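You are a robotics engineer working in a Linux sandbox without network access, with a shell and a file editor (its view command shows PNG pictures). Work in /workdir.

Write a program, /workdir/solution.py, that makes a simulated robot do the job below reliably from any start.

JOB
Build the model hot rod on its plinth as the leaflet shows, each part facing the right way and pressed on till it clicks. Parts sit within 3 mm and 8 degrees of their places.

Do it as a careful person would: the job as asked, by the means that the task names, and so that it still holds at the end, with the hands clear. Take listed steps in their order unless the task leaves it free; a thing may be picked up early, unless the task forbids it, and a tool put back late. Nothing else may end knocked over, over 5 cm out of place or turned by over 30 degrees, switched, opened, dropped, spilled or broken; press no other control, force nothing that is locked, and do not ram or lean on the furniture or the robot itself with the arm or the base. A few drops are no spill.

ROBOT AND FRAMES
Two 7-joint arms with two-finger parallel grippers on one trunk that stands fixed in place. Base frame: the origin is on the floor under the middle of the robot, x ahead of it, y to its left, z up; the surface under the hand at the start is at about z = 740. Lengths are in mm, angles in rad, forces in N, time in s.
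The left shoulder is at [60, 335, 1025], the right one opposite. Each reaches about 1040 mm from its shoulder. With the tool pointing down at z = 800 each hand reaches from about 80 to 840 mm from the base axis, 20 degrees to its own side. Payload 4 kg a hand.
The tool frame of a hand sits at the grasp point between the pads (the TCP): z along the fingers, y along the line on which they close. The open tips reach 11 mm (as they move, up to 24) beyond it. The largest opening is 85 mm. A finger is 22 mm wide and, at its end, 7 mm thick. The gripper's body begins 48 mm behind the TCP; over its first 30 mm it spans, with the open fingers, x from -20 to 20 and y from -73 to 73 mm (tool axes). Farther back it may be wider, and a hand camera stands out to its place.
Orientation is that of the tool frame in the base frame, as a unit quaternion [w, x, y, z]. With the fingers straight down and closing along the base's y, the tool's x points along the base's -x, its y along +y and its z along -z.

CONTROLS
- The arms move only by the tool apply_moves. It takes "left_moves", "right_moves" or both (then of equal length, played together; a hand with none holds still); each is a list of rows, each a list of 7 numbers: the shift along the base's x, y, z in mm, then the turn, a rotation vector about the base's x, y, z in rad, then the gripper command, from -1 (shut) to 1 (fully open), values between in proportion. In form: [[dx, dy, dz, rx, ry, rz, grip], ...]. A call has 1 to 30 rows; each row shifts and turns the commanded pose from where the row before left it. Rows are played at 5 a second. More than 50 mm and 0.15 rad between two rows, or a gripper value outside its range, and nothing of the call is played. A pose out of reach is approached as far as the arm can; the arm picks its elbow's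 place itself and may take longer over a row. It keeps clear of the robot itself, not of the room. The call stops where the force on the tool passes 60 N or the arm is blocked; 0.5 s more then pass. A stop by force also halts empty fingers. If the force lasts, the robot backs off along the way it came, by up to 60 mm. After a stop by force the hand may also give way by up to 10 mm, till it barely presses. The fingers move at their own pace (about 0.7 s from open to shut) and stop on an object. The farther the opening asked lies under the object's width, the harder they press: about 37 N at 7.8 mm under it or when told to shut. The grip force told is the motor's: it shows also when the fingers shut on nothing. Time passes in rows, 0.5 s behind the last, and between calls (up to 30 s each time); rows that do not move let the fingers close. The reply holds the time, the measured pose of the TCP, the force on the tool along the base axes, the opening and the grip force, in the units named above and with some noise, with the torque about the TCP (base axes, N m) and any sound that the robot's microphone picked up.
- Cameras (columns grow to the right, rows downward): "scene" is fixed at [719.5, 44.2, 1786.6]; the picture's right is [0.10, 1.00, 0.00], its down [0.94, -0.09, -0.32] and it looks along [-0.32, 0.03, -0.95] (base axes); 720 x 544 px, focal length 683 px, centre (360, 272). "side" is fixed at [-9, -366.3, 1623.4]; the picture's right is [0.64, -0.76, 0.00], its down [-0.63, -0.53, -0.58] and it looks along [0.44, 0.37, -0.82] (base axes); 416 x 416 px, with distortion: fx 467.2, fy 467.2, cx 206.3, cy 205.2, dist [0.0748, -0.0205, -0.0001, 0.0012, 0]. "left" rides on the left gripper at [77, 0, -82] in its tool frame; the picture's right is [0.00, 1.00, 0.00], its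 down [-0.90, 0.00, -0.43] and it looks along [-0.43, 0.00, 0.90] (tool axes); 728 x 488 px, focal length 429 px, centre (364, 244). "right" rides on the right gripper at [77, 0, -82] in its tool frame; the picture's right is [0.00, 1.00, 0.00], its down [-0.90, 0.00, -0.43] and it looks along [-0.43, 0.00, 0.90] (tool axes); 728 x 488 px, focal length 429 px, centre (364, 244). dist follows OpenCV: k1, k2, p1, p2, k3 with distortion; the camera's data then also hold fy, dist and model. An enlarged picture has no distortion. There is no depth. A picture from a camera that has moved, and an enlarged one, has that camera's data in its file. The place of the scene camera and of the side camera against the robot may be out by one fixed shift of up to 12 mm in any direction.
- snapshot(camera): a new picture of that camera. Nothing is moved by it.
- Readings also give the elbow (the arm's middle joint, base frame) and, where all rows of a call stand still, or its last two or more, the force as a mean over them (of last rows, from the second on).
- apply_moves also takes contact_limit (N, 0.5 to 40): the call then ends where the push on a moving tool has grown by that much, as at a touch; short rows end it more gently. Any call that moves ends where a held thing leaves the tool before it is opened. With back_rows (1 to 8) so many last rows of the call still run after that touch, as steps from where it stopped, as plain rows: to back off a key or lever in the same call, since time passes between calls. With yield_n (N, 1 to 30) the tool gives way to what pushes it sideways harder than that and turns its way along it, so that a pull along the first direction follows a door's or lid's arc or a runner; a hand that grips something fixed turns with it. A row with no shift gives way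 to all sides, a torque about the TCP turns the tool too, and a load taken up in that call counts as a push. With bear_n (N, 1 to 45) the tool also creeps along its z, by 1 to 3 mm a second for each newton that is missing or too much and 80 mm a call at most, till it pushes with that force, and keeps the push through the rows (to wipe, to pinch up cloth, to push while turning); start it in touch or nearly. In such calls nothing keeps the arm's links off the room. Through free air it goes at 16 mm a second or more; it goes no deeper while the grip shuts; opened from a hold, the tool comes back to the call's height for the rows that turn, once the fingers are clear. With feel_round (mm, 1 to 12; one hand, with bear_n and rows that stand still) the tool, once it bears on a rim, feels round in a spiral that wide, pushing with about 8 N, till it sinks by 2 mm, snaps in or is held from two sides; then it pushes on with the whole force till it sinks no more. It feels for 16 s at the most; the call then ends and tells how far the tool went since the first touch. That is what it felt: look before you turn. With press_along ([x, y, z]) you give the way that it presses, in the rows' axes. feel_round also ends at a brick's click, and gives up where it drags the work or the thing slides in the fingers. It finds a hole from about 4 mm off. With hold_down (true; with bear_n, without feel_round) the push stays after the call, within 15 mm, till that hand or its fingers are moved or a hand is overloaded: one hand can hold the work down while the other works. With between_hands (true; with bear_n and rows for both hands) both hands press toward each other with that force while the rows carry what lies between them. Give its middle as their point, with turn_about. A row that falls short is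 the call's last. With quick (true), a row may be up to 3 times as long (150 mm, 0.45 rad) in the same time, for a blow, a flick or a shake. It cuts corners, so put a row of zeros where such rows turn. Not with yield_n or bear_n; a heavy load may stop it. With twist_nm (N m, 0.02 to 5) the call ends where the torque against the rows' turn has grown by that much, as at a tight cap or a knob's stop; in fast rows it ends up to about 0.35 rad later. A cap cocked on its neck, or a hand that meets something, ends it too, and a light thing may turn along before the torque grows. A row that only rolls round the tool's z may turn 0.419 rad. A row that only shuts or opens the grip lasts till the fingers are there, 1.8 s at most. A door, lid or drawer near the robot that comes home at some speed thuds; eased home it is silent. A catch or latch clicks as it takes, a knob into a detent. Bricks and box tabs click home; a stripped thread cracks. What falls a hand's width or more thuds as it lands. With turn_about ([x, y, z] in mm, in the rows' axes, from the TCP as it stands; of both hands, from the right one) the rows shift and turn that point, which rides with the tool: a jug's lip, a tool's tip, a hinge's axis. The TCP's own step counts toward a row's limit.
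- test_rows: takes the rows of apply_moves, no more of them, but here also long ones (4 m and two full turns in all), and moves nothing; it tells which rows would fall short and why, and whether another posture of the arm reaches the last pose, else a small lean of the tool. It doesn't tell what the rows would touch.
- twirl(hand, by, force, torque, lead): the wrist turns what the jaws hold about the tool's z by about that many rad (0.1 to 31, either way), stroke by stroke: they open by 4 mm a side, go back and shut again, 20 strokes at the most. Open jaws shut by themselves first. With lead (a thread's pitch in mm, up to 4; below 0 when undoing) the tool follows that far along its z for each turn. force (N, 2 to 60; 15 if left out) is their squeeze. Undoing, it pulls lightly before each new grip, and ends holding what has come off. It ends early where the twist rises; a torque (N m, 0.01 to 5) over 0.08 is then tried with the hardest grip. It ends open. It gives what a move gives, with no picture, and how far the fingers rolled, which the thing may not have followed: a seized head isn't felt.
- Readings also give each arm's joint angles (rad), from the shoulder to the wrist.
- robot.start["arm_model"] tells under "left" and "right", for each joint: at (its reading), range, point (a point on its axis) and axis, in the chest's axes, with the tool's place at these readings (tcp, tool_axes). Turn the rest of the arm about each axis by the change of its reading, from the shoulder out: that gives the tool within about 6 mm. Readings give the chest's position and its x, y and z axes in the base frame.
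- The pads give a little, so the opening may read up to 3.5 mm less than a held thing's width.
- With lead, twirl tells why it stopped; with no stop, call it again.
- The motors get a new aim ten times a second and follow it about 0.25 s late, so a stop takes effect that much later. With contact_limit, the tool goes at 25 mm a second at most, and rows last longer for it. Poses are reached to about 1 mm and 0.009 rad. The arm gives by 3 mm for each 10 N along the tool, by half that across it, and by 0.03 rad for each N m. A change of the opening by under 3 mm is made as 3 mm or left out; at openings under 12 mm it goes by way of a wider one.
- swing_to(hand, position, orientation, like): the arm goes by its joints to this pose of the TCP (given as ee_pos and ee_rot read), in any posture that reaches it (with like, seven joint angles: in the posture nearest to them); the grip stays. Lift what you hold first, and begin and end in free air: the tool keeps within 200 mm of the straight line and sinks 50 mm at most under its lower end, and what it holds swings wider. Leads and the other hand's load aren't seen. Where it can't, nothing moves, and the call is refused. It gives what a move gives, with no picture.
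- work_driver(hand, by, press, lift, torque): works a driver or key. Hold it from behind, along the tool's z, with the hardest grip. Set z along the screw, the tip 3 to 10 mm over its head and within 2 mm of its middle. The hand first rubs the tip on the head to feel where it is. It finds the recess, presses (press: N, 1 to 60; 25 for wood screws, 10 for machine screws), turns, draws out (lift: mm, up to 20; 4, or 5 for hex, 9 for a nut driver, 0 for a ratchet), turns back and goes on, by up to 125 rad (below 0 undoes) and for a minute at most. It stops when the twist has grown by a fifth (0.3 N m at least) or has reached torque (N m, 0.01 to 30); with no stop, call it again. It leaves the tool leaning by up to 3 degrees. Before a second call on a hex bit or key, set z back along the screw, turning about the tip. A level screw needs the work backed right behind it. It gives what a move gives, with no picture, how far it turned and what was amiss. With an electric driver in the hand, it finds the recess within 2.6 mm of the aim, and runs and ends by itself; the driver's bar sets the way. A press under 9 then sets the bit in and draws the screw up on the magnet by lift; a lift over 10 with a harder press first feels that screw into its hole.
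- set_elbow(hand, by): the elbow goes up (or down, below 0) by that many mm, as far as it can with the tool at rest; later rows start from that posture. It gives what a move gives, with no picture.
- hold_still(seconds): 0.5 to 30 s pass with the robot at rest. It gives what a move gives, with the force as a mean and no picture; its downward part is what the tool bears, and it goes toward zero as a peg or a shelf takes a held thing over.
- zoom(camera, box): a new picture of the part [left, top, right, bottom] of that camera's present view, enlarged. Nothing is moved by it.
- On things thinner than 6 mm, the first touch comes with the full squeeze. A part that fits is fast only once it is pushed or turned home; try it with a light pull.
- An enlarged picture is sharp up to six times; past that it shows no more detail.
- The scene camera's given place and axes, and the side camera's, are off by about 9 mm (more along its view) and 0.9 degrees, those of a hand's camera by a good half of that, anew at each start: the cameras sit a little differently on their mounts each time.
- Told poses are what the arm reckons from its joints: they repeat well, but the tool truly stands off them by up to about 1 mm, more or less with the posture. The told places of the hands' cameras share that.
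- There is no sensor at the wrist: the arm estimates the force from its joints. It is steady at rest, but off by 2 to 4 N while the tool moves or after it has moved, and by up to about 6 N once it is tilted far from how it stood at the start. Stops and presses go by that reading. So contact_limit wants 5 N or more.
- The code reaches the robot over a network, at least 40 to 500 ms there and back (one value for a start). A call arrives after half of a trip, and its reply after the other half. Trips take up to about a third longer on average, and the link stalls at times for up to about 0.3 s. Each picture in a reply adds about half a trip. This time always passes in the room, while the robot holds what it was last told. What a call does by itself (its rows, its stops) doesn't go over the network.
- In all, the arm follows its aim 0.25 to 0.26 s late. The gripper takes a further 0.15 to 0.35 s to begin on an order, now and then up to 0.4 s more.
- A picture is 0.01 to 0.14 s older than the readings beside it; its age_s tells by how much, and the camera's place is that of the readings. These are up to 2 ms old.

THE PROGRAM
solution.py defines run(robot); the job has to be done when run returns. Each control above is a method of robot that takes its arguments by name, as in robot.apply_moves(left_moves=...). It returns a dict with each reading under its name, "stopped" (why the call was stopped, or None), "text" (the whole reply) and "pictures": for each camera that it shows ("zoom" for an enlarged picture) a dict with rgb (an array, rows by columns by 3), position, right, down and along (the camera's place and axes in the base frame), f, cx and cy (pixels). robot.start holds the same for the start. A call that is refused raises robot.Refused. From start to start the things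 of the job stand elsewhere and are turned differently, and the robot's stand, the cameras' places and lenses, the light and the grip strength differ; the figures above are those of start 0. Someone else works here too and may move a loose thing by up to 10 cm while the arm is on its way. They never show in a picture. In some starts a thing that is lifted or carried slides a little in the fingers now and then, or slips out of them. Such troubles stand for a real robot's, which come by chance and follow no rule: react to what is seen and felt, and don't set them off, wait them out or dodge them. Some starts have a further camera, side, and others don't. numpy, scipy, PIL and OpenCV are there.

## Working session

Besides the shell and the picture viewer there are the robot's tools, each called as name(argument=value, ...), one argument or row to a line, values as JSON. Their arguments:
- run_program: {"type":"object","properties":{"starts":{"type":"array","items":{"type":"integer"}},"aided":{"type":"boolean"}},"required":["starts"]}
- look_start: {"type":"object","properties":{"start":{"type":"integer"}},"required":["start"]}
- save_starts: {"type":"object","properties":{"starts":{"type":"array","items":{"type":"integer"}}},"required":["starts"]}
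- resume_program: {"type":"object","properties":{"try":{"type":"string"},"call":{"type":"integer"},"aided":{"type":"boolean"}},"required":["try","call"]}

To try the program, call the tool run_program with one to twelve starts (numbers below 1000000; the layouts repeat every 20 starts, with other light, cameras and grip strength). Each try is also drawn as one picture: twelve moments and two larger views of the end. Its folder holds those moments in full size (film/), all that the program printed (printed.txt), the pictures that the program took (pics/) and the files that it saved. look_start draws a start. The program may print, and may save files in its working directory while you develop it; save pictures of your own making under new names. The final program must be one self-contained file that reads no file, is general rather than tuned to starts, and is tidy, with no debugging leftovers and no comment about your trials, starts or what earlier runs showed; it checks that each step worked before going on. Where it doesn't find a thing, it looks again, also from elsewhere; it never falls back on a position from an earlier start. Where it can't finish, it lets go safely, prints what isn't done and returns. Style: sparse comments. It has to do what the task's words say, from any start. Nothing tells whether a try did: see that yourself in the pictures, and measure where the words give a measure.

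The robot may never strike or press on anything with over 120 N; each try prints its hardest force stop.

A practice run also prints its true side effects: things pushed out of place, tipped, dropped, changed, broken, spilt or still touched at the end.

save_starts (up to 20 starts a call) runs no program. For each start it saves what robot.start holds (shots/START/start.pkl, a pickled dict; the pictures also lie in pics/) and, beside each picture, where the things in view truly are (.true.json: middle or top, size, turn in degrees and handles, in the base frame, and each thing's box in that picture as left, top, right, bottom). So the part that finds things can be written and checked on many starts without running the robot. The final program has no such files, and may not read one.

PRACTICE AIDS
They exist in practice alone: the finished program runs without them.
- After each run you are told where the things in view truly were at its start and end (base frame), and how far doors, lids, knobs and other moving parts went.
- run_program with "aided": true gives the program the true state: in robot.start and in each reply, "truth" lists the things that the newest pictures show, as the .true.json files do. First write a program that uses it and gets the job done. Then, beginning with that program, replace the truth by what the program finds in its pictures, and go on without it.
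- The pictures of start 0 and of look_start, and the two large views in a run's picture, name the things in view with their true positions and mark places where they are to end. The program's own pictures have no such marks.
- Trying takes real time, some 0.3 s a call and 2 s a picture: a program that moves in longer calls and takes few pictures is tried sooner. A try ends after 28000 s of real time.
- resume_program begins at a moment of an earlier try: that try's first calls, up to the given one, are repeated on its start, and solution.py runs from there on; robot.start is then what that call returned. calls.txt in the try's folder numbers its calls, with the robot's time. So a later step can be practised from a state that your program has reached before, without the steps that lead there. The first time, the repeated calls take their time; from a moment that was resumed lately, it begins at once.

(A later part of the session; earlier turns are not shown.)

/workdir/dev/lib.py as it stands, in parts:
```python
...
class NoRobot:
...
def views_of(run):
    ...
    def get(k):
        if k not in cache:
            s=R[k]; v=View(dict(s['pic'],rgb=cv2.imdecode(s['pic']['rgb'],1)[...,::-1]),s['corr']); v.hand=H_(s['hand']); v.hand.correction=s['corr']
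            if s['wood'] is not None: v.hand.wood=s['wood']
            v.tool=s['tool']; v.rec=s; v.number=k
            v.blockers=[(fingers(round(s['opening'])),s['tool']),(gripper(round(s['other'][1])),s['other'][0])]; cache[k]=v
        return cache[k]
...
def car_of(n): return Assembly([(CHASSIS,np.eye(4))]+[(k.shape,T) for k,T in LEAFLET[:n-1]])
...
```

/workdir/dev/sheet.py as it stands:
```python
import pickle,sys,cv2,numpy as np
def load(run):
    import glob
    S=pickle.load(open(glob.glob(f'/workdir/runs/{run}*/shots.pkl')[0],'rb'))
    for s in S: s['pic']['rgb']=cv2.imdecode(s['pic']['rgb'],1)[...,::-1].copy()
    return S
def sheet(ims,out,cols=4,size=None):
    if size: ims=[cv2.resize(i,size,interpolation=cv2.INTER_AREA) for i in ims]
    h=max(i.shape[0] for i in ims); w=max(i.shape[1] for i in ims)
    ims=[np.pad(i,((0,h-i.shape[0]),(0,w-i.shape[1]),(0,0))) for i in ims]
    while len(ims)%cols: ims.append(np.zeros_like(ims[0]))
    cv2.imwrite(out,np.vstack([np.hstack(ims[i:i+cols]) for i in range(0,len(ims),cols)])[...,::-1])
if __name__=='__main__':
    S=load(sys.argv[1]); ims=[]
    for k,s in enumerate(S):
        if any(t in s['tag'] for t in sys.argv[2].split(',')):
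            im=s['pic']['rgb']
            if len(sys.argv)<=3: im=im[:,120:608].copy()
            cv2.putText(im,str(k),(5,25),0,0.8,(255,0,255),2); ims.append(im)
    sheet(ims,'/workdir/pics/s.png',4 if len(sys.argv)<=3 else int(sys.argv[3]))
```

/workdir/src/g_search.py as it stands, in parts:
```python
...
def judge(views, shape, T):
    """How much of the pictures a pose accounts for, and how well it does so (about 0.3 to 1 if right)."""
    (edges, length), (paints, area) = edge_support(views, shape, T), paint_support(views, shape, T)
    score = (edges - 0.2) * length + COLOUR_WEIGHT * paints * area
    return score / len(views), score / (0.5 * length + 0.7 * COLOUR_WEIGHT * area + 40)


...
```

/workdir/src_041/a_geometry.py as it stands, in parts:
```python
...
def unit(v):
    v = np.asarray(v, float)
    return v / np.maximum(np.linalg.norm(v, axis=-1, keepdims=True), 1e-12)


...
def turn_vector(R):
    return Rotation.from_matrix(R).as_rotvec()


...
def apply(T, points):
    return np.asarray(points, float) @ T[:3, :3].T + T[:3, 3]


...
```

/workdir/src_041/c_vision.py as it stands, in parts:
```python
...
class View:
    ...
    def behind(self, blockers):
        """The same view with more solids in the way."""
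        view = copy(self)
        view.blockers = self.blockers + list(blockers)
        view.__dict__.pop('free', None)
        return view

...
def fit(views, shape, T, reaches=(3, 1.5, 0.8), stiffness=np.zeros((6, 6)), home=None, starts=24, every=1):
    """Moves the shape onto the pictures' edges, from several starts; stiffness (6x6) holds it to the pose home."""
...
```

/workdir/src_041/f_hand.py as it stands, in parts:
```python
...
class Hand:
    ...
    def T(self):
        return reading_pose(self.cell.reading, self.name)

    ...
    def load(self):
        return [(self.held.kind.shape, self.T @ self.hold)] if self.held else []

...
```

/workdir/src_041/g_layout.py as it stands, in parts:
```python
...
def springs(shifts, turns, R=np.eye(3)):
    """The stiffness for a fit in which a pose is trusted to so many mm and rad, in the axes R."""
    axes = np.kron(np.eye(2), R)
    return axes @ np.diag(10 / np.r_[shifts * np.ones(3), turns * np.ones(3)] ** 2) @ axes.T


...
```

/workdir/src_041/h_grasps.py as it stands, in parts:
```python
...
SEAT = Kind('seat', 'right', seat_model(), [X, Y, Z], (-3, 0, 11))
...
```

View /workdir/pics/sf.png

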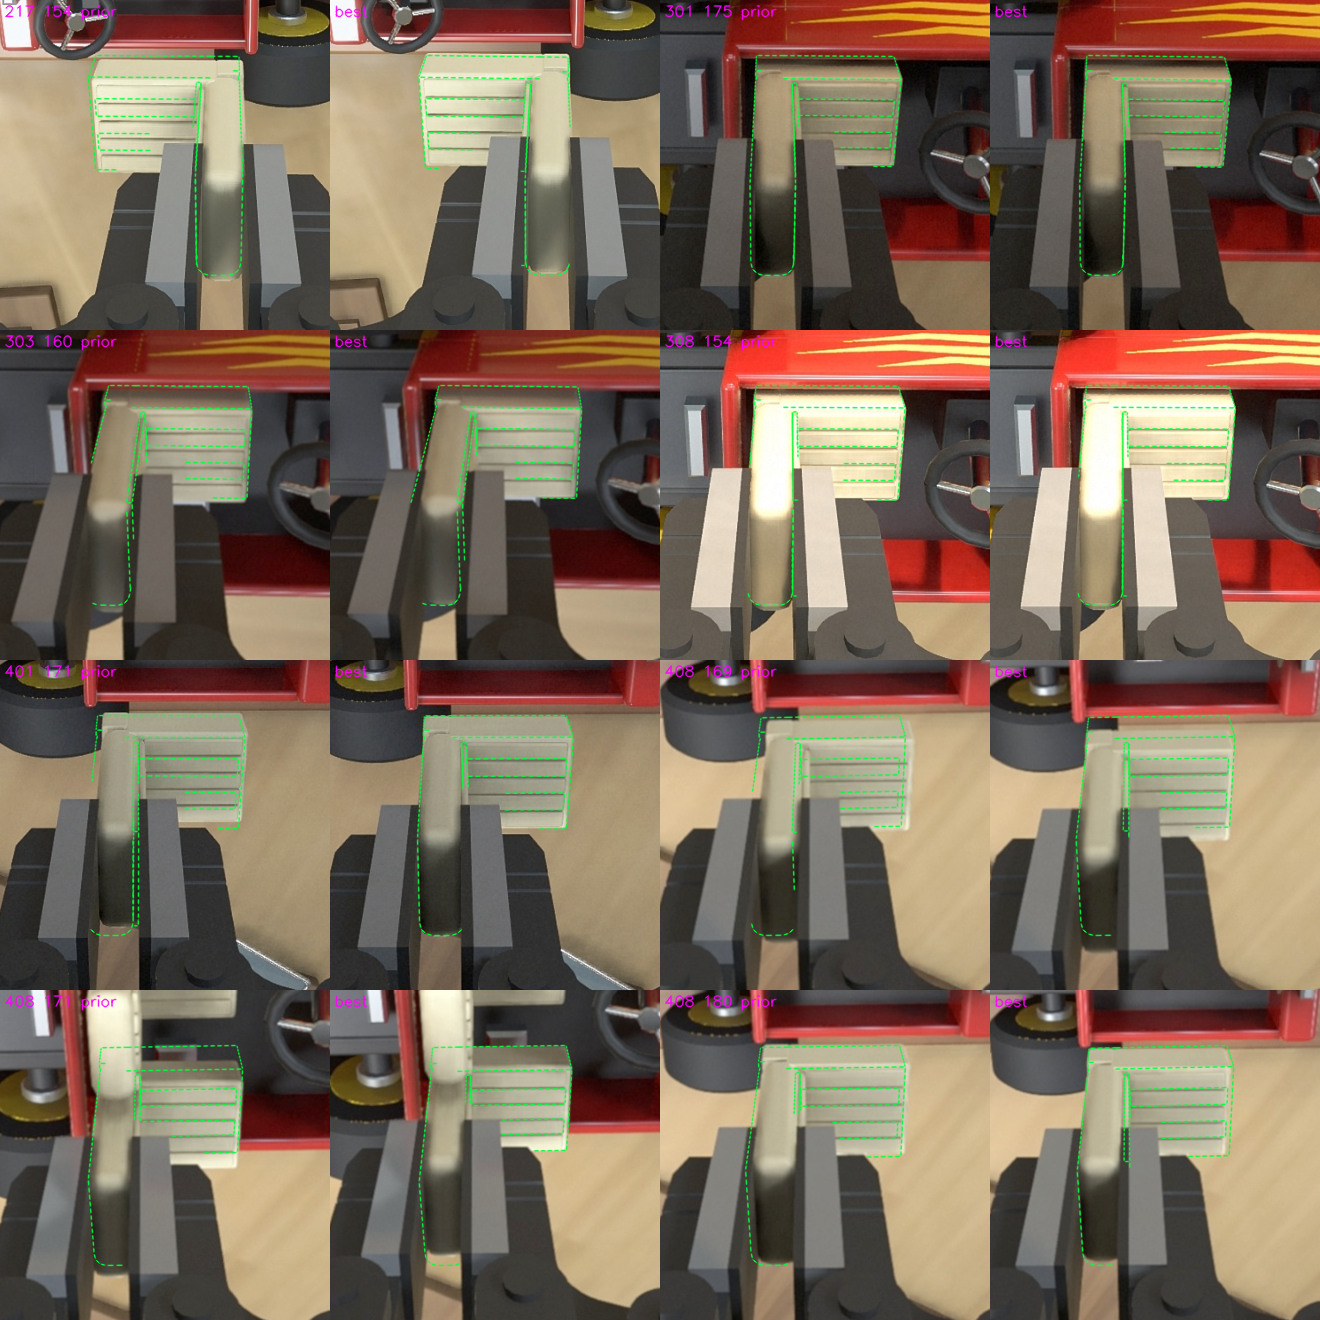

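```bash
cd /workdir && cat > /tmp/seat2.py <<'EOF'
import sys; sys.path.insert(0,'/workdir/dev')
from lib import *
def cands(views,shape,T,tool):
    ray = np.r_[unit(apply(T, shape.centre) - views[0].eye), 0, 0, 0]; R=tool[:3,:3]
    found=[T,fit(views,shape,T,(3,1.5,0.8,0.6),springs((0.8,3,0.8),0.012,R)+30*np.outer(ray,ray),starts=60)]
    found+=[fit(views, shape, T, (5, 2, 1, 0.6), springs(2.5, angle) + 30 * np.outer(ray, ray), starts=60) for angle in (0.04, 0.2)]
    found.append(fit(views, shape, T, (10, 5, 2, 1, 0.6), springs((12, 4, 12), 0.5, R), starts=90))
    return found,np.array([judge(views,shape,g)[1] for g in found])
if __name__=='__main__':
  out=[]
  for d in sorted(glob.glob('/workdir/runs/039_*')+glob.glob('/workdir/runs/04*_*'))[int(sys.argv[1])::2]:
    run=d.split('/')[-1]; get,R,F=views_of(run); prev=None
    for tag,ks,name,T1,line in F:
        if tag=='hold' and prev=='examine' and name=='seat':
            v=get(ks[0]); T=v.tool@v.rec['held'][1]; Rt=v.tool[:3,:3]; sh=SEAT.shape
            vs=[v.behind([(car_of(v.rec['built']),v.rec['plinth'])])]
            found,q=cands(vs,sh,T,v.tool)
            D=[np.r_[(U[:3,3]-T[:3,3])@Rt,np.degrees(turn_vector(U[:3,:3]@T[:3,:3].T))@Rt] for U in found]
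            out.append((run[-3:],ks[0],(Rt.T@T[:3,2])[2]<-0.9,q,np.array(D)))
        if tag in('examine','hold'): prev=tag
  pickle.dump(out,open(f'/tmp/seat2_{sys.argv[1]}.pkl','wb'))
EOF
(OMP_NUM_THREADS=1 python3 /tmp/seat2.py 0 & OMP_NUM_THREADS=1 python3 /tmp/seat2.py 1; wait) 2>&1 | tail -5
cat > /tmp/seat3.py <<'EOF'
import pickle,numpy as np
np.set_printoptions(precision=2,suppress=True,linewidth=200)
o=pickle.load(open('/tmp/seat2_0.pkl','rb'))+pickle.load(open('/tmp/seat2_1.pkl','rb'))
up=[r for r in o if r[2]]; print(len(up),len(o))
print('tight shift sd',np.array([r[4][1] for r in up]).std(0), 'q',np.percentile([r[3][1] for r in up],[0,10,50]))
for r in up:
    q,D=r[3],r[4]
    if q[2:].max()>q[1]+0.02 or abs(D[1:4,0]).max()>2.2: print(r[0],r[1],q,'x',D[1:,0].round(1),'y',D[1:,1].round(1),'z',D[1:,2].round(1),'ry',D[1:,4].round(0))
EOF
python3 /tmp/seat3.py
```

```text
74 139
tight shift sd [0.21 0.77 0.13 0.03 0.03 0.02] q [0.22 0.39 0.64]
217 154 [0.15 0.59 0.51 0.56 0.46] x [-0.3  2.3  2.6  7.1] y [0.7 0.7 0.4 0.3] z [-0.1  1.4  0.5  1.4] ry [-0.  0.  4.  6.]
246 168 [0.45 0.61 0.66 0.6  0.44] x [ 0.3  0.4  0.5 -0.5] y [0.7 0.7 0.7 0.8] z [0.1 0.2 0.1 0.1] ry [  0.   0.   0. -22.]
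246 179 [0.3  0.26 0.49 0.45 0.3 ] x [0.  1.9 2.6 7.9] y [ 0.2 -0.5 -0.4 -0.3] z [-0.   1.3  1.   3.5] ry [-0.  0.  3. -7.]
246 184 [0.46 0.6  0.58 0.36 0.42] x [-0.3 -0.3  3.   2.5] y [0.3 0.1 0.7 0.3] z [-0.2 -0.2  0.4  2.7] ry [ -0.  -0.   5. -23.]
251 184 [0.37 0.78 0.77 0.8  0.85] x [-0.3 -0.4 -0.2  0.5] y [1.1 0.7 1.1 0.7] z [-0.2 -0.3 -0.4 -2.1] ry [-0.  0.  1. -1.]
251 195 [0.29 0.64 0.73 0.73 0.73] x [-0.4 -0.5 -0.7 -0.4] y [1.  1.3 1.2 1.1] z [-0.3 -0.4 -0.3 -1. ] ry [-0. -0. -1. -1.]
300 246 [0.21 0.63 0.67 0.7  0.74] x [-0.3 -0.4 -1.  -1.4] y [-0.9 -0.7 -0.8 -0.8] z [-0.1 -0.2 -0.   0.4] ry [-0. -0. -3. -4.]
305 177 [0.28 0.6  0.53 0.64 0.5 ] x [-0.3 -0.5 -0.6  9. ] y [-1.3 -0.3 -1.5 -1.4] z [-0.3 -0.3 -0.3 -1.2] ry [-0. -0. -1. 15.]
319 170 [0.36 0.57 0.67 0.7  0.4 ] x [0.2 1.  1.4 8.3] y [-0.2 -0.7 -0.6 -1.1] z [0.1 0.5 0.3 2.6] ry [ 0.  0.  2. 10.]
319 181 [0.53 0.65 0.73 0.68 0.32] x [ 0.4  0.5  0.6 11.9] y [0.6 0.4 0.3 1.4] z [0.3 0.3 0.3 0.3] ry [ 0.  0.  1. 15.]
310 173 [0.22 0.42 0.66 0.47 0.18] x [-0.2 -0.7  3.3  4.6] y [-0.8 -0.8 -0.3 -2.1] z [-0.1 -0.4  0.5  2.5] ry [-0. -0.  6. -2.]
313 172 [0.53 0.75 0.82 0.81 0.74] x [-0.3 -0.4 -0.4  0.1] y [-0.2 -0.1 -0.1  0.1] z [-0.2 -0.3 -0.3 -0.4] ry [-0.  0.  0.  5.]
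313 183 [0.49 0.73 0.77 0.56 0.47] x [-0.2 -0.2  4.1  3.8] y [1.3 1.3 1.4 0.9] z [-0.1 -0.2  0.7 -0.6] ry [-0.  0.  7. -2.]
400 169 [0.22 0.58 0.67 0.66 0.48] x [-0.3 -0.5 -0.6 26.2] y [-0.4 -0.6 -0.6 -0.7] z [ -0.2  -0.3  -0.3 -10.2] ry [-0. -0. -0. 63.]
400 180 [0.16 0.31 0.6  0.59 0.34] x [-0.2 -0.8 -1.   3. ] y [-0.7 -0.6 -0.5  0. ] z [-0.1 -0.4 -0.3  2.5] ry [ -0.  -0.  -1. -18.]
402 242 [0.38 0.67 0.7  0.62 0.39] x [ 0.3  0.3  0.4 10. ] y [ 0.7  0.6  0.3 -0.9] z [0.2 0.2 0.2 4.8] ry [0. 0. 0. 9.]
402 253 [0.62 0.62 0.7  0.72 0.47] x [0.1 0.6 1.  2.5] y [ 0.2  0.1 -0.3 -2.1] z [0.1 0.4 0.4 1. ] ry [  0.   0.   1. -12.]
404 175 [0.41 0.41 0.55 0.56 0.39] x [ 0.  -1.7 -1.8 -6.2] y [0.2 0.1 0.3 0.5] z [ 0.  -1.1 -1.1 -7. ] ry [ 0. -0. -0. 12.]
406 168 [0.38 0.42 0.74 0.63 0.44] x [-0.1 -0.7 -0.8  2.5] y [0.  0.1 0.3 0.4] z [-0.1 -0.5 -0.4 -0.4] ry [-0. -0. -1. -4.]
406 179 [0.3  0.45 0.64 0.52 0.29] x [-0.1 -0.6  3.2  4.1] y [0.3 0.3 0.6 1. ] z [-0.1 -0.4  0.6  3.2] ry [ -0.  -0.   5. -13.]
408 169 [0.09 0.37 0.61 0.48 0.39] x [-0.1 -0.7  2.7  3.3] y [1.7 1.7 1.8 1.9] z [-0.1 -0.5  0.6  1.2] ry [ -0.  -0.   4. -22.]
408 180 [0.29 0.62 0.64 0.64 0.51] x [ 0.3  0.4  0.4 -1.2] y [1.  0.9 0.9 0.3] z [0.1 0.2 0.2 1.3] ry [  0.   0.   0. -24.]
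410 167 [0.53 0.57 0.62 0.66 0.5 ] x [0.4 0.6 0.8 1.3] y [-0.1  0.3  1.   1.3] z [0.2 0.3 0.1 1.6] ry [  0.   0.   1. -13.]
412 176 [0.24 0.73 0.68 0.76 0.21] x [-0.3 -0.4 -0.5 13.8] y [-1.1 -0.9 -1.2  1.9] z [-0.3 -0.4 -0.3  5.3] ry [-0. -0. -1. 13.]
412 187 [0.3  0.66 0.71 0.74 0.5 ] x [0.3 0.9 1.1 8. ] y [-1.5 -0.8 -0.9 -2.1] z [0.1 0.4 0.3 2.5] ry [ 0.  0.  1. -6.]
247 156 [0.59 0.84 0.85 0.89 0.84] x [-0.2 -0.2 -0.1  0.2] y [0.7 0.8 0.7 0.6] z [-0.1 -0.2 -0.2 -1.5] ry [-0.  0.  0.  0.]
258 167 [0.54 0.73 0.76 0.73 0.58] x [0.2 0.3 0.5 6.3] y [0.3 0.2 0.2 0.1] z [ 0.1  0.2  0.  -1. ] ry [ 0.  0.  1. 10.]
258 178 [0.61 0.67 0.72 0.71 0.47] x [0.  0.1 0.2 3.2] y [-0.3 -0.1  0.3  1.2] z [ 0.  -0.  -0.1  5. ] ry [  0.   0.   1. -13.]
301 173 [0.55 0.72 0.74 0.71 0.54] x [-0.2 -0.3 -0.2 -2.4] y [-0.1 -0.4  0.1  0.3] z [-0.1 -0.2 -0.3  1.3] ry [ -0.  -0.   0. -25.]
301 205 [0.25 0.66 0.68 0.46 0.49] x [-0.3 -0.4  6.5  6.6] y [1.1 1.3 0.9 1.1] z [-0.3 -0.4  1.4  2.5] ry [-0. -0. 10. 11.]
303 158 [0.33 0.47 0.6  0.61 0.52] x [ 0.2  0.7  1.  -2. ] y [1.2 1.3 1.5 1.9] z [0.1 0.4 0.1 4.3] ry [  0.   0.   2. -23.]
308 152 [0.67 0.73 0.79 0.81 0.59] x [ 0.3  0.3  0.5 -1.4] y [-0.1  0.1  0.2  0.8] z [0.1 0.2 0.1 1.6] ry [  0.   0.   1. -25.]
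308 182 [0.78 0.8  0.82 0.84 0.58] x [-0.  -0.3 -0.1 10.4] y [0.1 0.2 0.3 0.4] z [-0.  -0.2 -0.3  3.8] ry [ 0. -0.  1. 12.]
309 158 [0.24 0.26 0.6  0.68 0.7 ] x [0.  1.5 1.8 1.3] y [ 0.3  0.2 -0.6 -0.7] z [0.  0.9 0.8 0.8] ry [-0.  0.  2. -4.]
312 155 [0.1  0.39 0.75 0.72 0.33] x [-0.1 -0.8 -1.1  9. ] y [-0.7 -0.8 -0.8 -1.4] z [-0.1 -0.6 -0.4  3.3] ry [-0. -0. -2. 10.]
312 166 [0.48 0.66 0.81 0.65 0.51] x [-0.4 -0.7 -0.9  6.7] y [ 0.1  0.  -0.2 -0.7] z [-0.2 -0.4 -0.7  1.3] ry [-0. -0.  0. 13.]
314 157 [0.32 0.52 0.63 0.67 0.27] x [ -0.2  -0.5  -0.1 -10.4] y [-0.3 -0.4 -0.4 -0.2] z [ -0.1  -0.3  -0.7 -14.7] ry [-0.  0.  2. 26.]
316 182 [0.2  0.42 0.68 0.65 0.69] x [-0.3 -0.6 -0.5  1.3] y [1.5 1.5 1.6 0.7] z [-0.3 -0.6 -0.7 -3.8] ry [-0. -0.  0.  2.]
316 190 [0.18 0.27 0.61 0.61 0.22] x [-0.1 -0.9 -1.1  9.6] y [ 0.7  0.5  0.7 -1.2] z [-0.  -0.6 -0.4 -0.8] ry [-0. -0. -1. 14.]
401 160 [0.4  0.7  0.81 0.82 0.84] x [-0.4 -0.5 -0.7 -0.2] y [0.5 0.5 0.4 0.2] z [-0.2 -0.4 -0.3 -1.5] ry [-0. -0. -1. -2.]
401 171 [0.32 0.48 0.58 0.66 0.45] x [0.2 0.8 0.9 2.3] y [1.2 1.1 0.3 0.7] z [0.1 0.5 0.  4.6] ry [  0.   0.   2. -23.]
401 177 [0.44 0.72 0.74 0.75 0.45] x [ 0.   0.1 -0.1 12.8] y [1.5 1.4 1.3 1.8] z [-0.  -0.   0.1  0.7] ry [-0. -0. -1. 16.]
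403 160 [0.68 0.74 0.73 0.74 0.79] x [ 0.1  0.4  0.1 -0.3] y [0.2 0.1 0.2 0. ] z [0.  0.3 0.4 1.1] ry [ 0. -0. -1. -2.]
403 171 [0.29 0.4  0.69 0.61 0.38] x [ 0.  -1.  -1.4  4.9] y [0.4 0.3 0.7 1.3] z [-0.  -0.7 -0.5  2.6] ry [-0. -0. -2. -1.]
405 179 [0.23 0.64 0.67 0.67 0.43] x [-0.3 -0.4 -0.4 12.8] y [1.  0.8 0.7 0.4] z [-0.1 -0.2 -0.2 -0.5] ry [-0. -0. -0. 22.]
407 168 [0.46 0.74 0.75 0.76 0.54] x [-0.1 -0.1 -0.   7.9] y [-0.8 -0.7 -0.7 -0.4] z [-0.  -0.  -0.1  1.4] ry [-0.  0.  0. 13.]
409 168 [0.18 0.6  0.75 0.75 0.6 ] x [-0.3 -0.6 -0.7 -2.4] y [-0.6 -0.6 -0.5  0.2] z [-0.2 -0.4 -0.3  0.9] ry [ -0.  -0.  -1. -24.]
411 165 [0.11 0.36 0.65 0.68 0.49] x [-0.2 -0.7 -0.8  4.1] y [1.3 1.3 1.5 1.1] z [-0.1 -0.5 -0.5 -1.6] ry [-0. -0. -0.  2.]
411 176 [0.11 0.22 0.57 0.53 0.29] x [-0.  -0.8 -1.   3.5] y [0.5 0.4 0.3 0.9] z [-0.  -0.5 -0.4  2. ] ry [ -0.  -0.  -1. -17.]
413 155 [0.38 0.71 0.74 0.74 0.72] x [-0.2 -0.2 -0.2  0.8] y [0.7 0.8 0.9 0.7] z [-0.2 -0.2 -0.2 -2. ] ry [-0. -0.  0.  2.]
413 166 [0.15 0.6  0.67 0.49 0.39] x [-0.3 -0.3  3.1  3.2] y [1.6 1.6 1.9 3.9] z [-0.3 -0.4  0.5  1.2] ry [ -0.   0.   5. -23.]
```

```bash
cd /workdir; wc -l src/*.py; cat src/k_work.py
```

```text
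   308 src/a_geometry.py
    36 src/b_kit.py
   111 src/b_parts.py
   219 src/c_vision.py
    52 src/c_zcolour.py
    51 src/d_gripper.py
    63 src/e_arm.py
   303 src/f_hand.py
   127 src/g_layout.py
   228 src/g_search.py
   222 src/h_grasps.py
    92 src/h_kcell.py
   178 src/i_survey.py
   172 src/j_plan.py
   142 src/k_work.py
   210 src/l_mount.py
   113 src/m_run.py
  2627 total


# ---------------------------------------------------------------- handling the parts

def examine(cell, hand, part):
    """Looks at the part from two places over the coming grasp."""
    hover, views = hand.T, []
    for side in (1, -1):
        hand.move(hand.above([hover @ pose((-15, 40 * side, 0))])[0])
        views.append(hand.look(part.centre, part.kind.shape.radius + 14))
    if not recognise(cell, views, part):
        raise Trouble(f'the {part.kind.name} is not where it was')


def take(cell, hand, builder, part, place, aside):
    """Picks the part up for the builder to put on; gives the way to let it go on the table, or None if it can go on."""
    hand.other.park()
    builder.other.park()
    part.routes, looked = Routes(cell, builder, part, place), None
    for _ in range(4):
        tool, width, release = plan_pick(cell, hand, part, aside or builder is not hand)
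        if looked is not None and np.less(gap(looked, tool), (25, 0.3)).all():
            break
        hand.travel(hand.access(tool[None], along_tool(tool))[0][0])
        hand.command = 85
        examine(cell, hand, part)
        looked = tool
    else:
        raise Trouble(f'the pictures of the {part.kind.name} disagree')
    near = shifted(tool, 0.7 * along_tool(tool))
    part.fumbles.append(tool)
    hand.command = min(max(width + SPARE, 15), 85)
    hand.glide(hand.above([shifted(tool, along_tool(tool))])[0])
    hand.glide(near, touch=10)
    hand.move(near)
    hand.glide(tool, touch=8)
    hold = inverse(hand.T) @ part.T
    hand.set_opening(0)
    note('grip', hand.opening, width, cell.reading[hand.name + '_grip_force'], hand.force)
    part.sure = False
    if not max(width - 5.5, 1.5) < hand.opening < width + 3:
        hand.set_opening(min(max(width, hand.opening) + SPARE, 85))
        raise Trouble(f'the {part.kind.name} is not in the grip')
    part.last_seen, part.T, builder.effort = part.centre, None, builder.effort + 1
    hand.held, hand.hold, hand.width, hand.trust = part, hold, width, 0.0
    part.presses, part.fumbles = 0, []
    hand.glide(shifted(hand.T, 25 * Z))
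    hand.glide(hand.above([hand.T])[0])
    return release


def check_hold(cell, hand):
    """Finds how the part sits in the fingers now, and gives the view that shows it."""
    kind, T = hand.held.kind, hand.T @ hand.hold
    if hand.is_empty:
        raise Trouble(f'the {kind.name} has slipped out')
    if abs(hand.opening - hand.width) > 7:
        raise Unclear(f'the {kind.name} has tumbled in the grip')
    view = hand.look(apply(T, kind.shape.centre), kind.shape.radius + 10)
    views = [view.behind([(cell.car, cell.plinth)])]
    ray = np.r_[unit(apply(T, kind.shape.centre) - view.eye), 0, 0, 0]
    found = [T] + [fit(views, kind.shape, T, (5, 2, 1, 0.6), springs(2.5, angle) + 30 * np.outer(ray, ray), starts=60)
                   for angle in (0.04, 0.2)]
    found.append(fit(views, kind.shape, T, (10, 5, 2, 1, 0.6), springs((12, 4, 12), 0.5, hand.T[:3, :3]), starts=90))
    qualities = np.array([judge(views, kind.shape, guess)[1] for guess in found])
    moves = np.array([min(gap(guess, T)[0], 4) for guess in found])
    best = (qualities - (0, 0.03, 0.07, 0.13) - 0.15 * np.clip(hand.trust - 0.45, 0, 0.3) * moves).argmax()
    note('hold', qualities, best, (found[best][:3, 3] - T[:3, 3]) @ hand.T[:3, :3],
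         np.degrees(turn_vector(found[best][:3, :3] @ T[:3, :3].T)) @ hand.T[:3, :3], show=(views, kind.shape, found[best]))
    if qualities[best] < 0.33:
        raise Unclear(f'the {kind.name} is not to be made out in the grip')
    hand.hold, hand.trust = inverse(hand.T) @ right_way_round(views, kind, found[best], T), qualities[best]
    return view


def let_go(hand, T, width=0.0, spare=SPARE - 1):
    """Opens the fingers, clear of a thing of that width, and leaves the part at T."""
    part = hand.held
    hand.set_opening(max(hand.opening, hand.width, width) + spare)
    hand.held, part.T, part.last_seen = None, T, apply(T, part.kind.shape.centre)
    hand.withdraw()


def choose_spot(cell, hand, release):
    """A spot for the held part, to lie in the way given if its hold allows that, or at last just as it hangs."""
    part, grasps, grip = hand.held, hand.held.kind.grasps, inverse(hand.hold)
    costs = np.array([floor_cost((T @ grip)[None], hand.width - 1, -0.8)[0] + cost + part.routes.to_go[rest] - 8 * (k == release)
                      for k, (rest, T, cost) in enumerate(grasps.releases)])
    hanging = resting(part.kind.shape, DOWN @ hand.hold[:3, :3])
    hanging[2, 3] += max(tip_reach(hand.width) + 2 - (hanging @ grip)[2, 3], 0)
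    ways = [grasps.releases[k][:2] for k in np.argsort(costs)[:np.isfinite(costs).sum()]]
    for rest, T in ways + [(np.argmax([T[2, :3] @ hanging[2, :3] for T in grasps.rests]), hanging)]:
        if spot := find_spot(cell, hand, part, grip, hand.width, rest, T):
            return rest, T, *spot
    raise NoWay(f'no place for the {part.kind.name}')


def put_down(cell, hand, release=None):
    part = hand.held
    for _ in range(3):
        rest, T, spot, posture = choose_spot(cell, hand, release)
        planned = spot @ T @ inverse(hand.hold)
        hand.travel(posture)
        part.sure = False
        with suppress(Unclear):
            check_hold(cell, hand)
            part.sure = True
        tool = spot @ T @ inverse(hand.hold)
        if np.less(gap(tool, planned), (2, 0.06)).all():
            break
    hand.move(shifted(tool, (6 if part.sure else 30) * Z), contact_limit=10)
    part.sure &= hand.feed(shifted(tool, -2 * Z), -Z, hand.force, 3) < 6
    let_go(hand, spot @ part.kind.grasps.rests[rest], release_width(part, inverse(hand.hold), hand.width, rest, T))
    part.rests.append(rest)


def drag_free(cell, hand, part):
    """Draws a part that is hemmed in toward more room, under the shut fingers' tips."""
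    spots, others = apply(part.T, part.kind.shape.spots), cell.things(part)
    walls = [(shape, inverse(T)) for shape, T in others if T[2, 3] + shape.radius > spots[:, 2].min()
             and (shape not in (MAT, RACK) or spots[:, 2].min() < TABLE + BOARD / 2)]
    home = cell.mats[hand.name][:3, 3]

    def room(way):
        swept = np.vstack([spots[::5] + share * way + 3 * Z for share in (0.3, 0.65, 1)])
        apart = np.min([shape.distance(apply(back, swept)) for shape, back in walls], 0)
        return np.where(apart < 0, 10 * apart, np.minimum(apart, 30)).mean() - 0.03 * np.linalg.norm(part.centre + way - home)

    way = max((turn(a * Z) @ X * 30 for a in np.arange(16) * np.pi / 8), key=room)
    top = spots[(spots[:, 2] - 0.7 * np.linalg.norm((spots - part.centre)[:, :2], axis=1)).argmax()]
    options = [(8 * lean ** 2, T) for T, lean in fingertip_poses(cell, top, (0.25, 0.5))]
    hand.other.park()
    tool, postures = plan_press(hand, options, -Z, others)
    note('drag', part.kind.name, way)
    hand.set_opening(0)
    hand.travel(postures[0])
    hand.move(shifted(tool, 15 * Z), contact_limit=10)
    hand.feed(shifted(tool, -4 * Z), -Z, hand.force, 5)
    hand.shift(way, step=3.0, contact_limit=15)
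    part.T, part.sure = shifted(part.T, 0.8 * (hand.T[:3, 3] - tool[:3, 3]) * (1, 1, 0)), False
    hand.withdraw()
    look_closely(cell, hand, part)
```

```bash
cd /workdir; cat src/l_mount.py src/m_run.py
```

```text
# ---------------------------------------------------------------- putting the parts on

ENTRY = 9.0
AIMS = 1.6 * np.array([(0, 0), (-1, 0), (1, 0), (0, 1), (0, -1), (-2, 0), (2, 0)])


def seat_pose(cell, hand, place, out=0.0):
    """The tool's pose at which the held part stands so far out from its place."""
    return cell.plinth @ place @ pose(out * Z) @ hand.held.kind.lean @ inverse(hand.hold)


def sight(cell, hand):
    """Takes the hold and the car's pose afresh from where the hand is; tells whether the car is there."""
    return refit_car(cell, [view.behind(hand.load) for view in (check_hold(cell, hand), hand.look(settle=False))])


def bring_over(cell, hand, place):
    """Carries the held part over its place; gives the postures that the arm will need from there."""
    kind = hand.held.kind
    hand.other.park()
    for _ in range(4):
        seat = seat_pose(cell, hand, place)
        high, low, strain = hand.access(seat[None], (kind.depth + ENTRY) * (cell.plinth @ place)[:3, 2])
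        if not np.isfinite(strain[0]):
            raise NoWay(f'the place of the {kind.name} is out of reach')
        hand.travel(high[0])
        if not sight(cell, hand):
            search_for_car(cell, hand)
        elif np.less(gap(seat, seat_pose(cell, hand, place)), (5, 0.1)).all():
            return np.linspace(high[0], low[0], 3)
    raise Trouble('the car does not stay in its place')


def is_on_peg(cell, hand, place):
    """Whether the held part is seen to be well down its peg or axle."""
    try:
        seen = sight(cell, hand)
    except Unclear:
        return False
    off = inverse(cell.plinth @ place) @ hand.T @ hand.hold
    note('on peg?', off[:3, 3], np.degrees(np.arccos(off[2, 2])))
    return seen and np.hypot(*off[:2, 3]) < 2.2 and off[2, 3] < 4 and off[2, 2] > np.cos(0.17)


def wiggle(hand, way, advance):
    """Goes along the way in a small spiral, so that the socket finds the peg."""
    t, u = np.linspace(0, 1, 31)[:, None], across(way)
    circles = np.cos(6 * np.pi * t) * u + np.sin(6 * np.pi * t) * np.cross(way, u)
    path = advance * t * way + 2.1 * np.minimum(0.35 + t, 12 * np.minimum(t, 1 - t)).clip(0, 1) * circles
    hand.play([hand.rows(step)[0] for step in np.diff(path, axis=0)])


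def engage(cell, hand, place, aim, stops):
    """Slides the held part onto its peg or axle and presses it as far as the grip allows; tells whether it is on.

    stops gathers how far short of its place the part has stuck."""
    kind = hand.held.kind
    seat, way = seat_pose(cell, hand, place), -(cell.plinth @ place)[:3, 2]
    if tightest(seat, hand.width, cell.things(), SNUG)[0] < 0.3:
        raise Trouble(f'the fingers have no room to put the {kind.name} on')
    sideways = frame(way, seat[:3, 1])[:, :2]
    seat = shifted(seat, sideways @ (aim + seat[:3, :3] @ hand.bias @ sideways))
    for out in (5, 2):
        hand.move(shifted(seat, -(kind.depth + out) * way))
    note('off', aim, hand.bias, hand.T[:3, 3] - seat[:3, 3] + (kind.depth + 2) * way, hand.force, 'tilt', np.degrees(tilt_of(seat)))
    unloaded, clicks, hand.trust = hand.force, cell.clicks, 0.0
    for advance, entered in ((5.0, 2.9), (0.0, 3.5)):
        wiggle(hand, way, advance)
        stops.append(hand.feed(seat, way, unloaded, 8))
        if stops[-1] < max(entered, kind.depth - 4, max(stops) - 2.3) or cell.clicks > clicks:
            break
    else:
        note('MISSED', kind.name)
        return False
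    press(cell, hand, way, unloaded, 30)
    if cell.clicks <= clicks and not is_on_peg(cell, hand, place):
        return False
    hand.bias = np.clip(hand.bias + 0.6 * sideways @ aim @ seat[:3, :3], -1.5, 1.5)  # the next part is aimed likewise
    return True


def press(cell, hand, way, unloaded, most):
    """Pushes harder step by step till there is a click or the push grows no more, then eases off."""
    pushes, wanted = [], min(cell.clicks + 1, len(cell.built))
    while len(pushes) < 14 and cell.clicks < wanted:
        hand.shift(2.2 * way, step=0.75)
        pushes.append((unloaded - hand.force) @ way)
        if pushes[-1] > most or (len(pushes) > 3 and pushes[-1] - pushes[-3] < 1.5):
            break
    note('press', np.array(pushes), hand.force, hand.opening)
    hand.shift(-max((unloaded - hand.force) @ way - 4, 0) / STIFFNESS * way, step=2.0)


def touch(hand, tool, way, slack=5.0):
    """Sets the shut fingers lightly against the car; gives the force that the hand read before."""
    hand.glide(shifted(tool, -(slack + 7) * way), touch=10)
    hand.move(shifted(tool, -(slack + 3) * way))
    unloaded = hand.force
    if hand.feed(tool, way, unloaded, 5) > 6:
        raise Trouble(f'something is in the way of the {hand.name} hand')
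    return unloaded


def hold_down(cell, worker, tool, postures):
    helper, plinth = worker.other, cell.plinth
    tool, postures = plan_hold_down(cell, worker, tool, postures)
    helper.set_opening(0)
    helper.travel(postures[0])
    touch(helper, tool, -Z)
    if worker.held and not (sight(cell, worker) and gap(plinth, cell.plinth)[0] < 6):
        raise Trouble('the car has been moved')
    helper.play(helper.rows(np.zeros(3), count=8), bear_n=38, press_along=[0, 0, -1], hold_down=True)
    if helper.force[2] < 20:
        raise Trouble('the chassis is not held down')


def nearer_first(cell, y):
    return sorted(cell.hands.values(), key=lambda hand: -hand.side * y)


def hands_for(cell, part, place):
    """Both hands, first the one on the side where the part lies (a wheel: goes on), unless that has long tried in vain."""
    side = (cell.plinth @ place)[1, 2] if part.kind.round else part.centre[1] - cell.plinth[1, 3] / 2
    return sorted(nearer_first(cell, side), key=lambda hand: hand.effort // 12)


def press_home(cell, hand, kind, place):
    """Presses a part that sits on its peg with the shut fingers: their tips, or for a wheel their sides."""
    crown, way = apply(cell.plinth @ place, kind.crown), -(cell.plinth @ place)[:3, 2]
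    if kind.round:
        beside = crown - 11 * way + (tip_reach(0) - 7) * Z
        options = [(2 * side, pose(beside, frame(-Z, side * np.cross(way, Z)))) for side in (1, -1)]
    else:
        options = [(8 * lean ** 2, T) for T, lean in fingertip_poses(cell, crown, (0.2, 0.4))]
    hand.other.park()
    tool, postures = plan_press(hand, options, way, cell.things())
    hand.set_opening(0)
    hand.travel(postures[0])
    if kind.round:
        hold_down(cell, hand, tool, postures)
    press(cell, hand, way, touch(hand, tool, way, kind.depth), 36)
    hand.withdraw()
    hand.other.withdraw()


def mount(cell, hand, place):
    kind, hand.effort = hand.held.kind, hand.effort + 3
    postures, entry = bring_over(cell, hand, place), kind.depth + ENTRY
    if kind.round:
        hold_down(cell, hand, seat_pose(cell, hand, place), postures)
    hand.glide(hand.above([seat_pose(cell, hand, place, entry)])[0])
    hand.glide(seat_pose(cell, hand, place, entry), touch=10)
    hold, stops = hand.hold, []
    for aim in AIMS:
        if not sight(cell, hand):
            raise Trouble('the car is not to be made out')
        if not kind.same(hand.hold, hold, 8, 0.22):
            raise Trouble(f'the {kind.name} has turned in the grip')
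        if engage(cell, hand, place, aim, stops):
            hand.held.mountings += 1
            roomy = tightest(seat_pose(cell, hand, place), hand.width, cell.things())[0] > 0.5
            let_go(hand, cell.plinth @ place, spare=SPARE - 1 if roomy else SNUG)
            hand.other.withdraw()
            return
        out = (inverse(cell.plinth @ place) @ hand.T @ hand.hold)[2, 3]
        hand.shift(max(entry + 2 - out, 8) * (cell.plinth @ place)[:3, 2], step=4.0)
    raise Trouble(f'the {kind.name} does not go onto its peg')


def sits(cell, hand, part, place):
    """Whether this hand's camera shows the part in its place, or all but pressed into it."""
    kind = part.kind
    if not refit_car(cell, [hand.look().behind([(kind.shape, part.T)])]):
        search_for_car(cell, hand)
    part.T = cell.plinth @ place
    views = [hand.look(part.centre, kind.shape.radius + 15).behind(cell.fixtures())]
    T = fit(views, kind.shape, part.T, (3, 1.5, 0.8), springs(2, 0.1))
    note('sits', kind.name, cell.has_clicked, judge(views, kind.shape, T)[1], inverse(part.T) @ T, show=(views, kind.shape, T))
    return judge(views, kind.shape, T)[1] > 0.3 and kind.same(T, part.T, 2.5, 0.09)


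def rides_peg(cell, part, place):
    """Whether a loose part has its socket over the peg or axle of this place."""
    out = (inverse(cell.plinth @ place) @ part.T)[2, 3]
    return out < part.kind.depth - 1 and part.kind.same(part.T, cell.plinth @ place @ pose(out * Z), 4, 0.2)


def secure(cell, hand, part, place):
    """Sees to it that the part has clicked on, and that none has popped out again."""
    kind = part.kind
    earlier = sorted(LEAFLET[:len(cell.built) - 1], key=lambda step: gap(step[1], place)[0]) * ('pop' in cell.sounds)
    own, in_place, pressed = [(kind, place)] * 2, sits(cell, hand, part, place), False
    for suspect in earlier + own if cell.sounds[-1:] == ['snap'] else own + earlier:
        if cell.has_clicked:
            break
        if not (in_place or (look_closely(cell, hand, part) and rides_peg(cell, part, place))):
            raise Trouble(f'the {kind.name} is not on its peg')
        part.presses += 1
        for hand in hands_for(cell, Part(suspect[0], cell.plinth @ suspect[1]), suspect[1]):
            with suppress(NoWay):
                press_home(cell, hand, *suspect)
                in_place, pressed = sits(cell, hand, part, place), True
                break
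    note('MOUNTED', kind.name, cell.has_clicked, in_place, cell.plinth[:2, 3])
    went_on_silently = in_place and pressed and part.presses > 3 and (part.mountings > 1 or kind.round)
    if not (cell.has_clicked or went_on_silently):
        raise Trouble(f'the {kind.name} has not clicked on')
    cell.add_to_car(part, place)


# ---------------------------------------------------------------- the job

def take_any(cell, parts, aside=False):
    """Takes one of these parts with either hand; gives the hand and the way to let go, or None."""
    for (holder, builder), part in itertools.product(((0, 0), (1, 0), (1, 1)), parts):
        place = next(place for kind, place in LEAFLET[len(cell.built) - 1:] if kind is part.kind)
        hands = hands_for(cell, part, place)
        try:
            return hands[holder], take(cell, hands[holder], hands[builder], part, place, aside)
        except NoWay as trouble:
            note('noway', trouble)
    return None


def make_room(cell, part):
    """Puts a close neighbour of the part aside, or else draws the part itself into the open."""
    near = cKDTree(apply(part.T, part.kind.shape.spots))
    gaps = {other: near.query(apply(other.T, other.kind.shape.spots))[0].min()
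            for other in cell.parts if other.T is not None and other is not part}
    if taken := take_any(cell, sorted((other for other in gaps if gaps[other] < 18), key=gaps.get), aside=True):
        return put_down(cell, *taken)
    for hand in nearer_first(cell, part.centre[1] - cell.plinth[1, 3] / 2):
        with suppress(NoWay):
            return drag_free(cell, hand, part)
    part.T = None
    raise NoWay(f'no way to take the {part.kind.name}')


def advance(cell, kind, place):
    """Brings a part of this kind one move nearer to its place; tells whether it is on."""
    for part in cell.parts:
        if part.T is None and not part.given_up:
            search_for(cell, part)
    parts = [part for part in cell.parts if part.kind is kind]
    if all(part.T is None for part in parts) and not search_for(cell, parts[0]):
        raise Lost(f'the {kind.name} is nowhere to be seen')
    parts = [part for part in parts if part.T is not None]
    for part in parts:
        if rides_peg(cell, part, place) and (part.presses < 4 or kind.round):
            hand = hands_for(cell, part, place)[0]
            look_over(hand, part.centre, 60, 220, count=1)
            secure(cell, hand, part, place)
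            return True
    taken = take_any(cell, parts)
    if not taken:
        make_room(cell, parts[0])
        return False
    hand, release = taken
    if release is not None:
        put_down(cell, hand, release)
        return False
    part = hand.held
    mount(cell, hand, place)
    secure(cell, hand, part, place)
    return True


def recover(cell):
    """Brings both hands back into free air, and puts down what they still hold."""
    cell.call('hold_still', seconds=1.0)
    for hand in sorted(cell.hands.values(), key=lambda hand: not hand.held):
        if hand.held and hand.is_empty:
            hand.held.last_seen, hand.held = hand.T[:3, 3], None
        hand.withdraw()
    for hand in cell.hands.values():
        if hand.held:
            hand.other.park()
            put_down(cell, hand)


def build(cell, kind, place):
    upset = False
    for hand in cell.hands.values():
        hand.effort = 0
    for _ in range(30):
        try:
            if upset:
                recover(cell)
                upset = False
            if advance(cell, kind, place):
                return
        except Lost:
            raise
        except cell.mishaps as trouble:
            note('TROUBLE', trouble, '' if isinstance(trouble, (Trouble, cell.robot.Refused)) else __import__('traceback').format_exc())
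            upset = True
    raise Trouble(f'the {kind.name} could not be put on')


def leave(cell):
    """Lets go of what is still held, and takes both hands out of the way."""
    with suppress(*cell.mishaps):
        recover(cell)
    for hand in cell.hands.values():
        with suppress(*cell.mishaps):
            if hand.held:
                hand.shift((TABLE - hand.T[2, 3]) * Z, step=5.0, contact_limit=6)
                let_go(hand, hand.T @ hand.hold)
            hand.park()


def run(robot):
    cell = Cell(robot)
    try:
        survey(cell)
        for kind, place in LEAFLET:
            build(cell, kind, place)
        print('The hot rod is built.')
    except cell.mishaps as trouble:
        print(f'Not done, because {trouble}. Still to go on:', ', '.join(part.kind.name for part in cell.parts))
    leave(cell)
```

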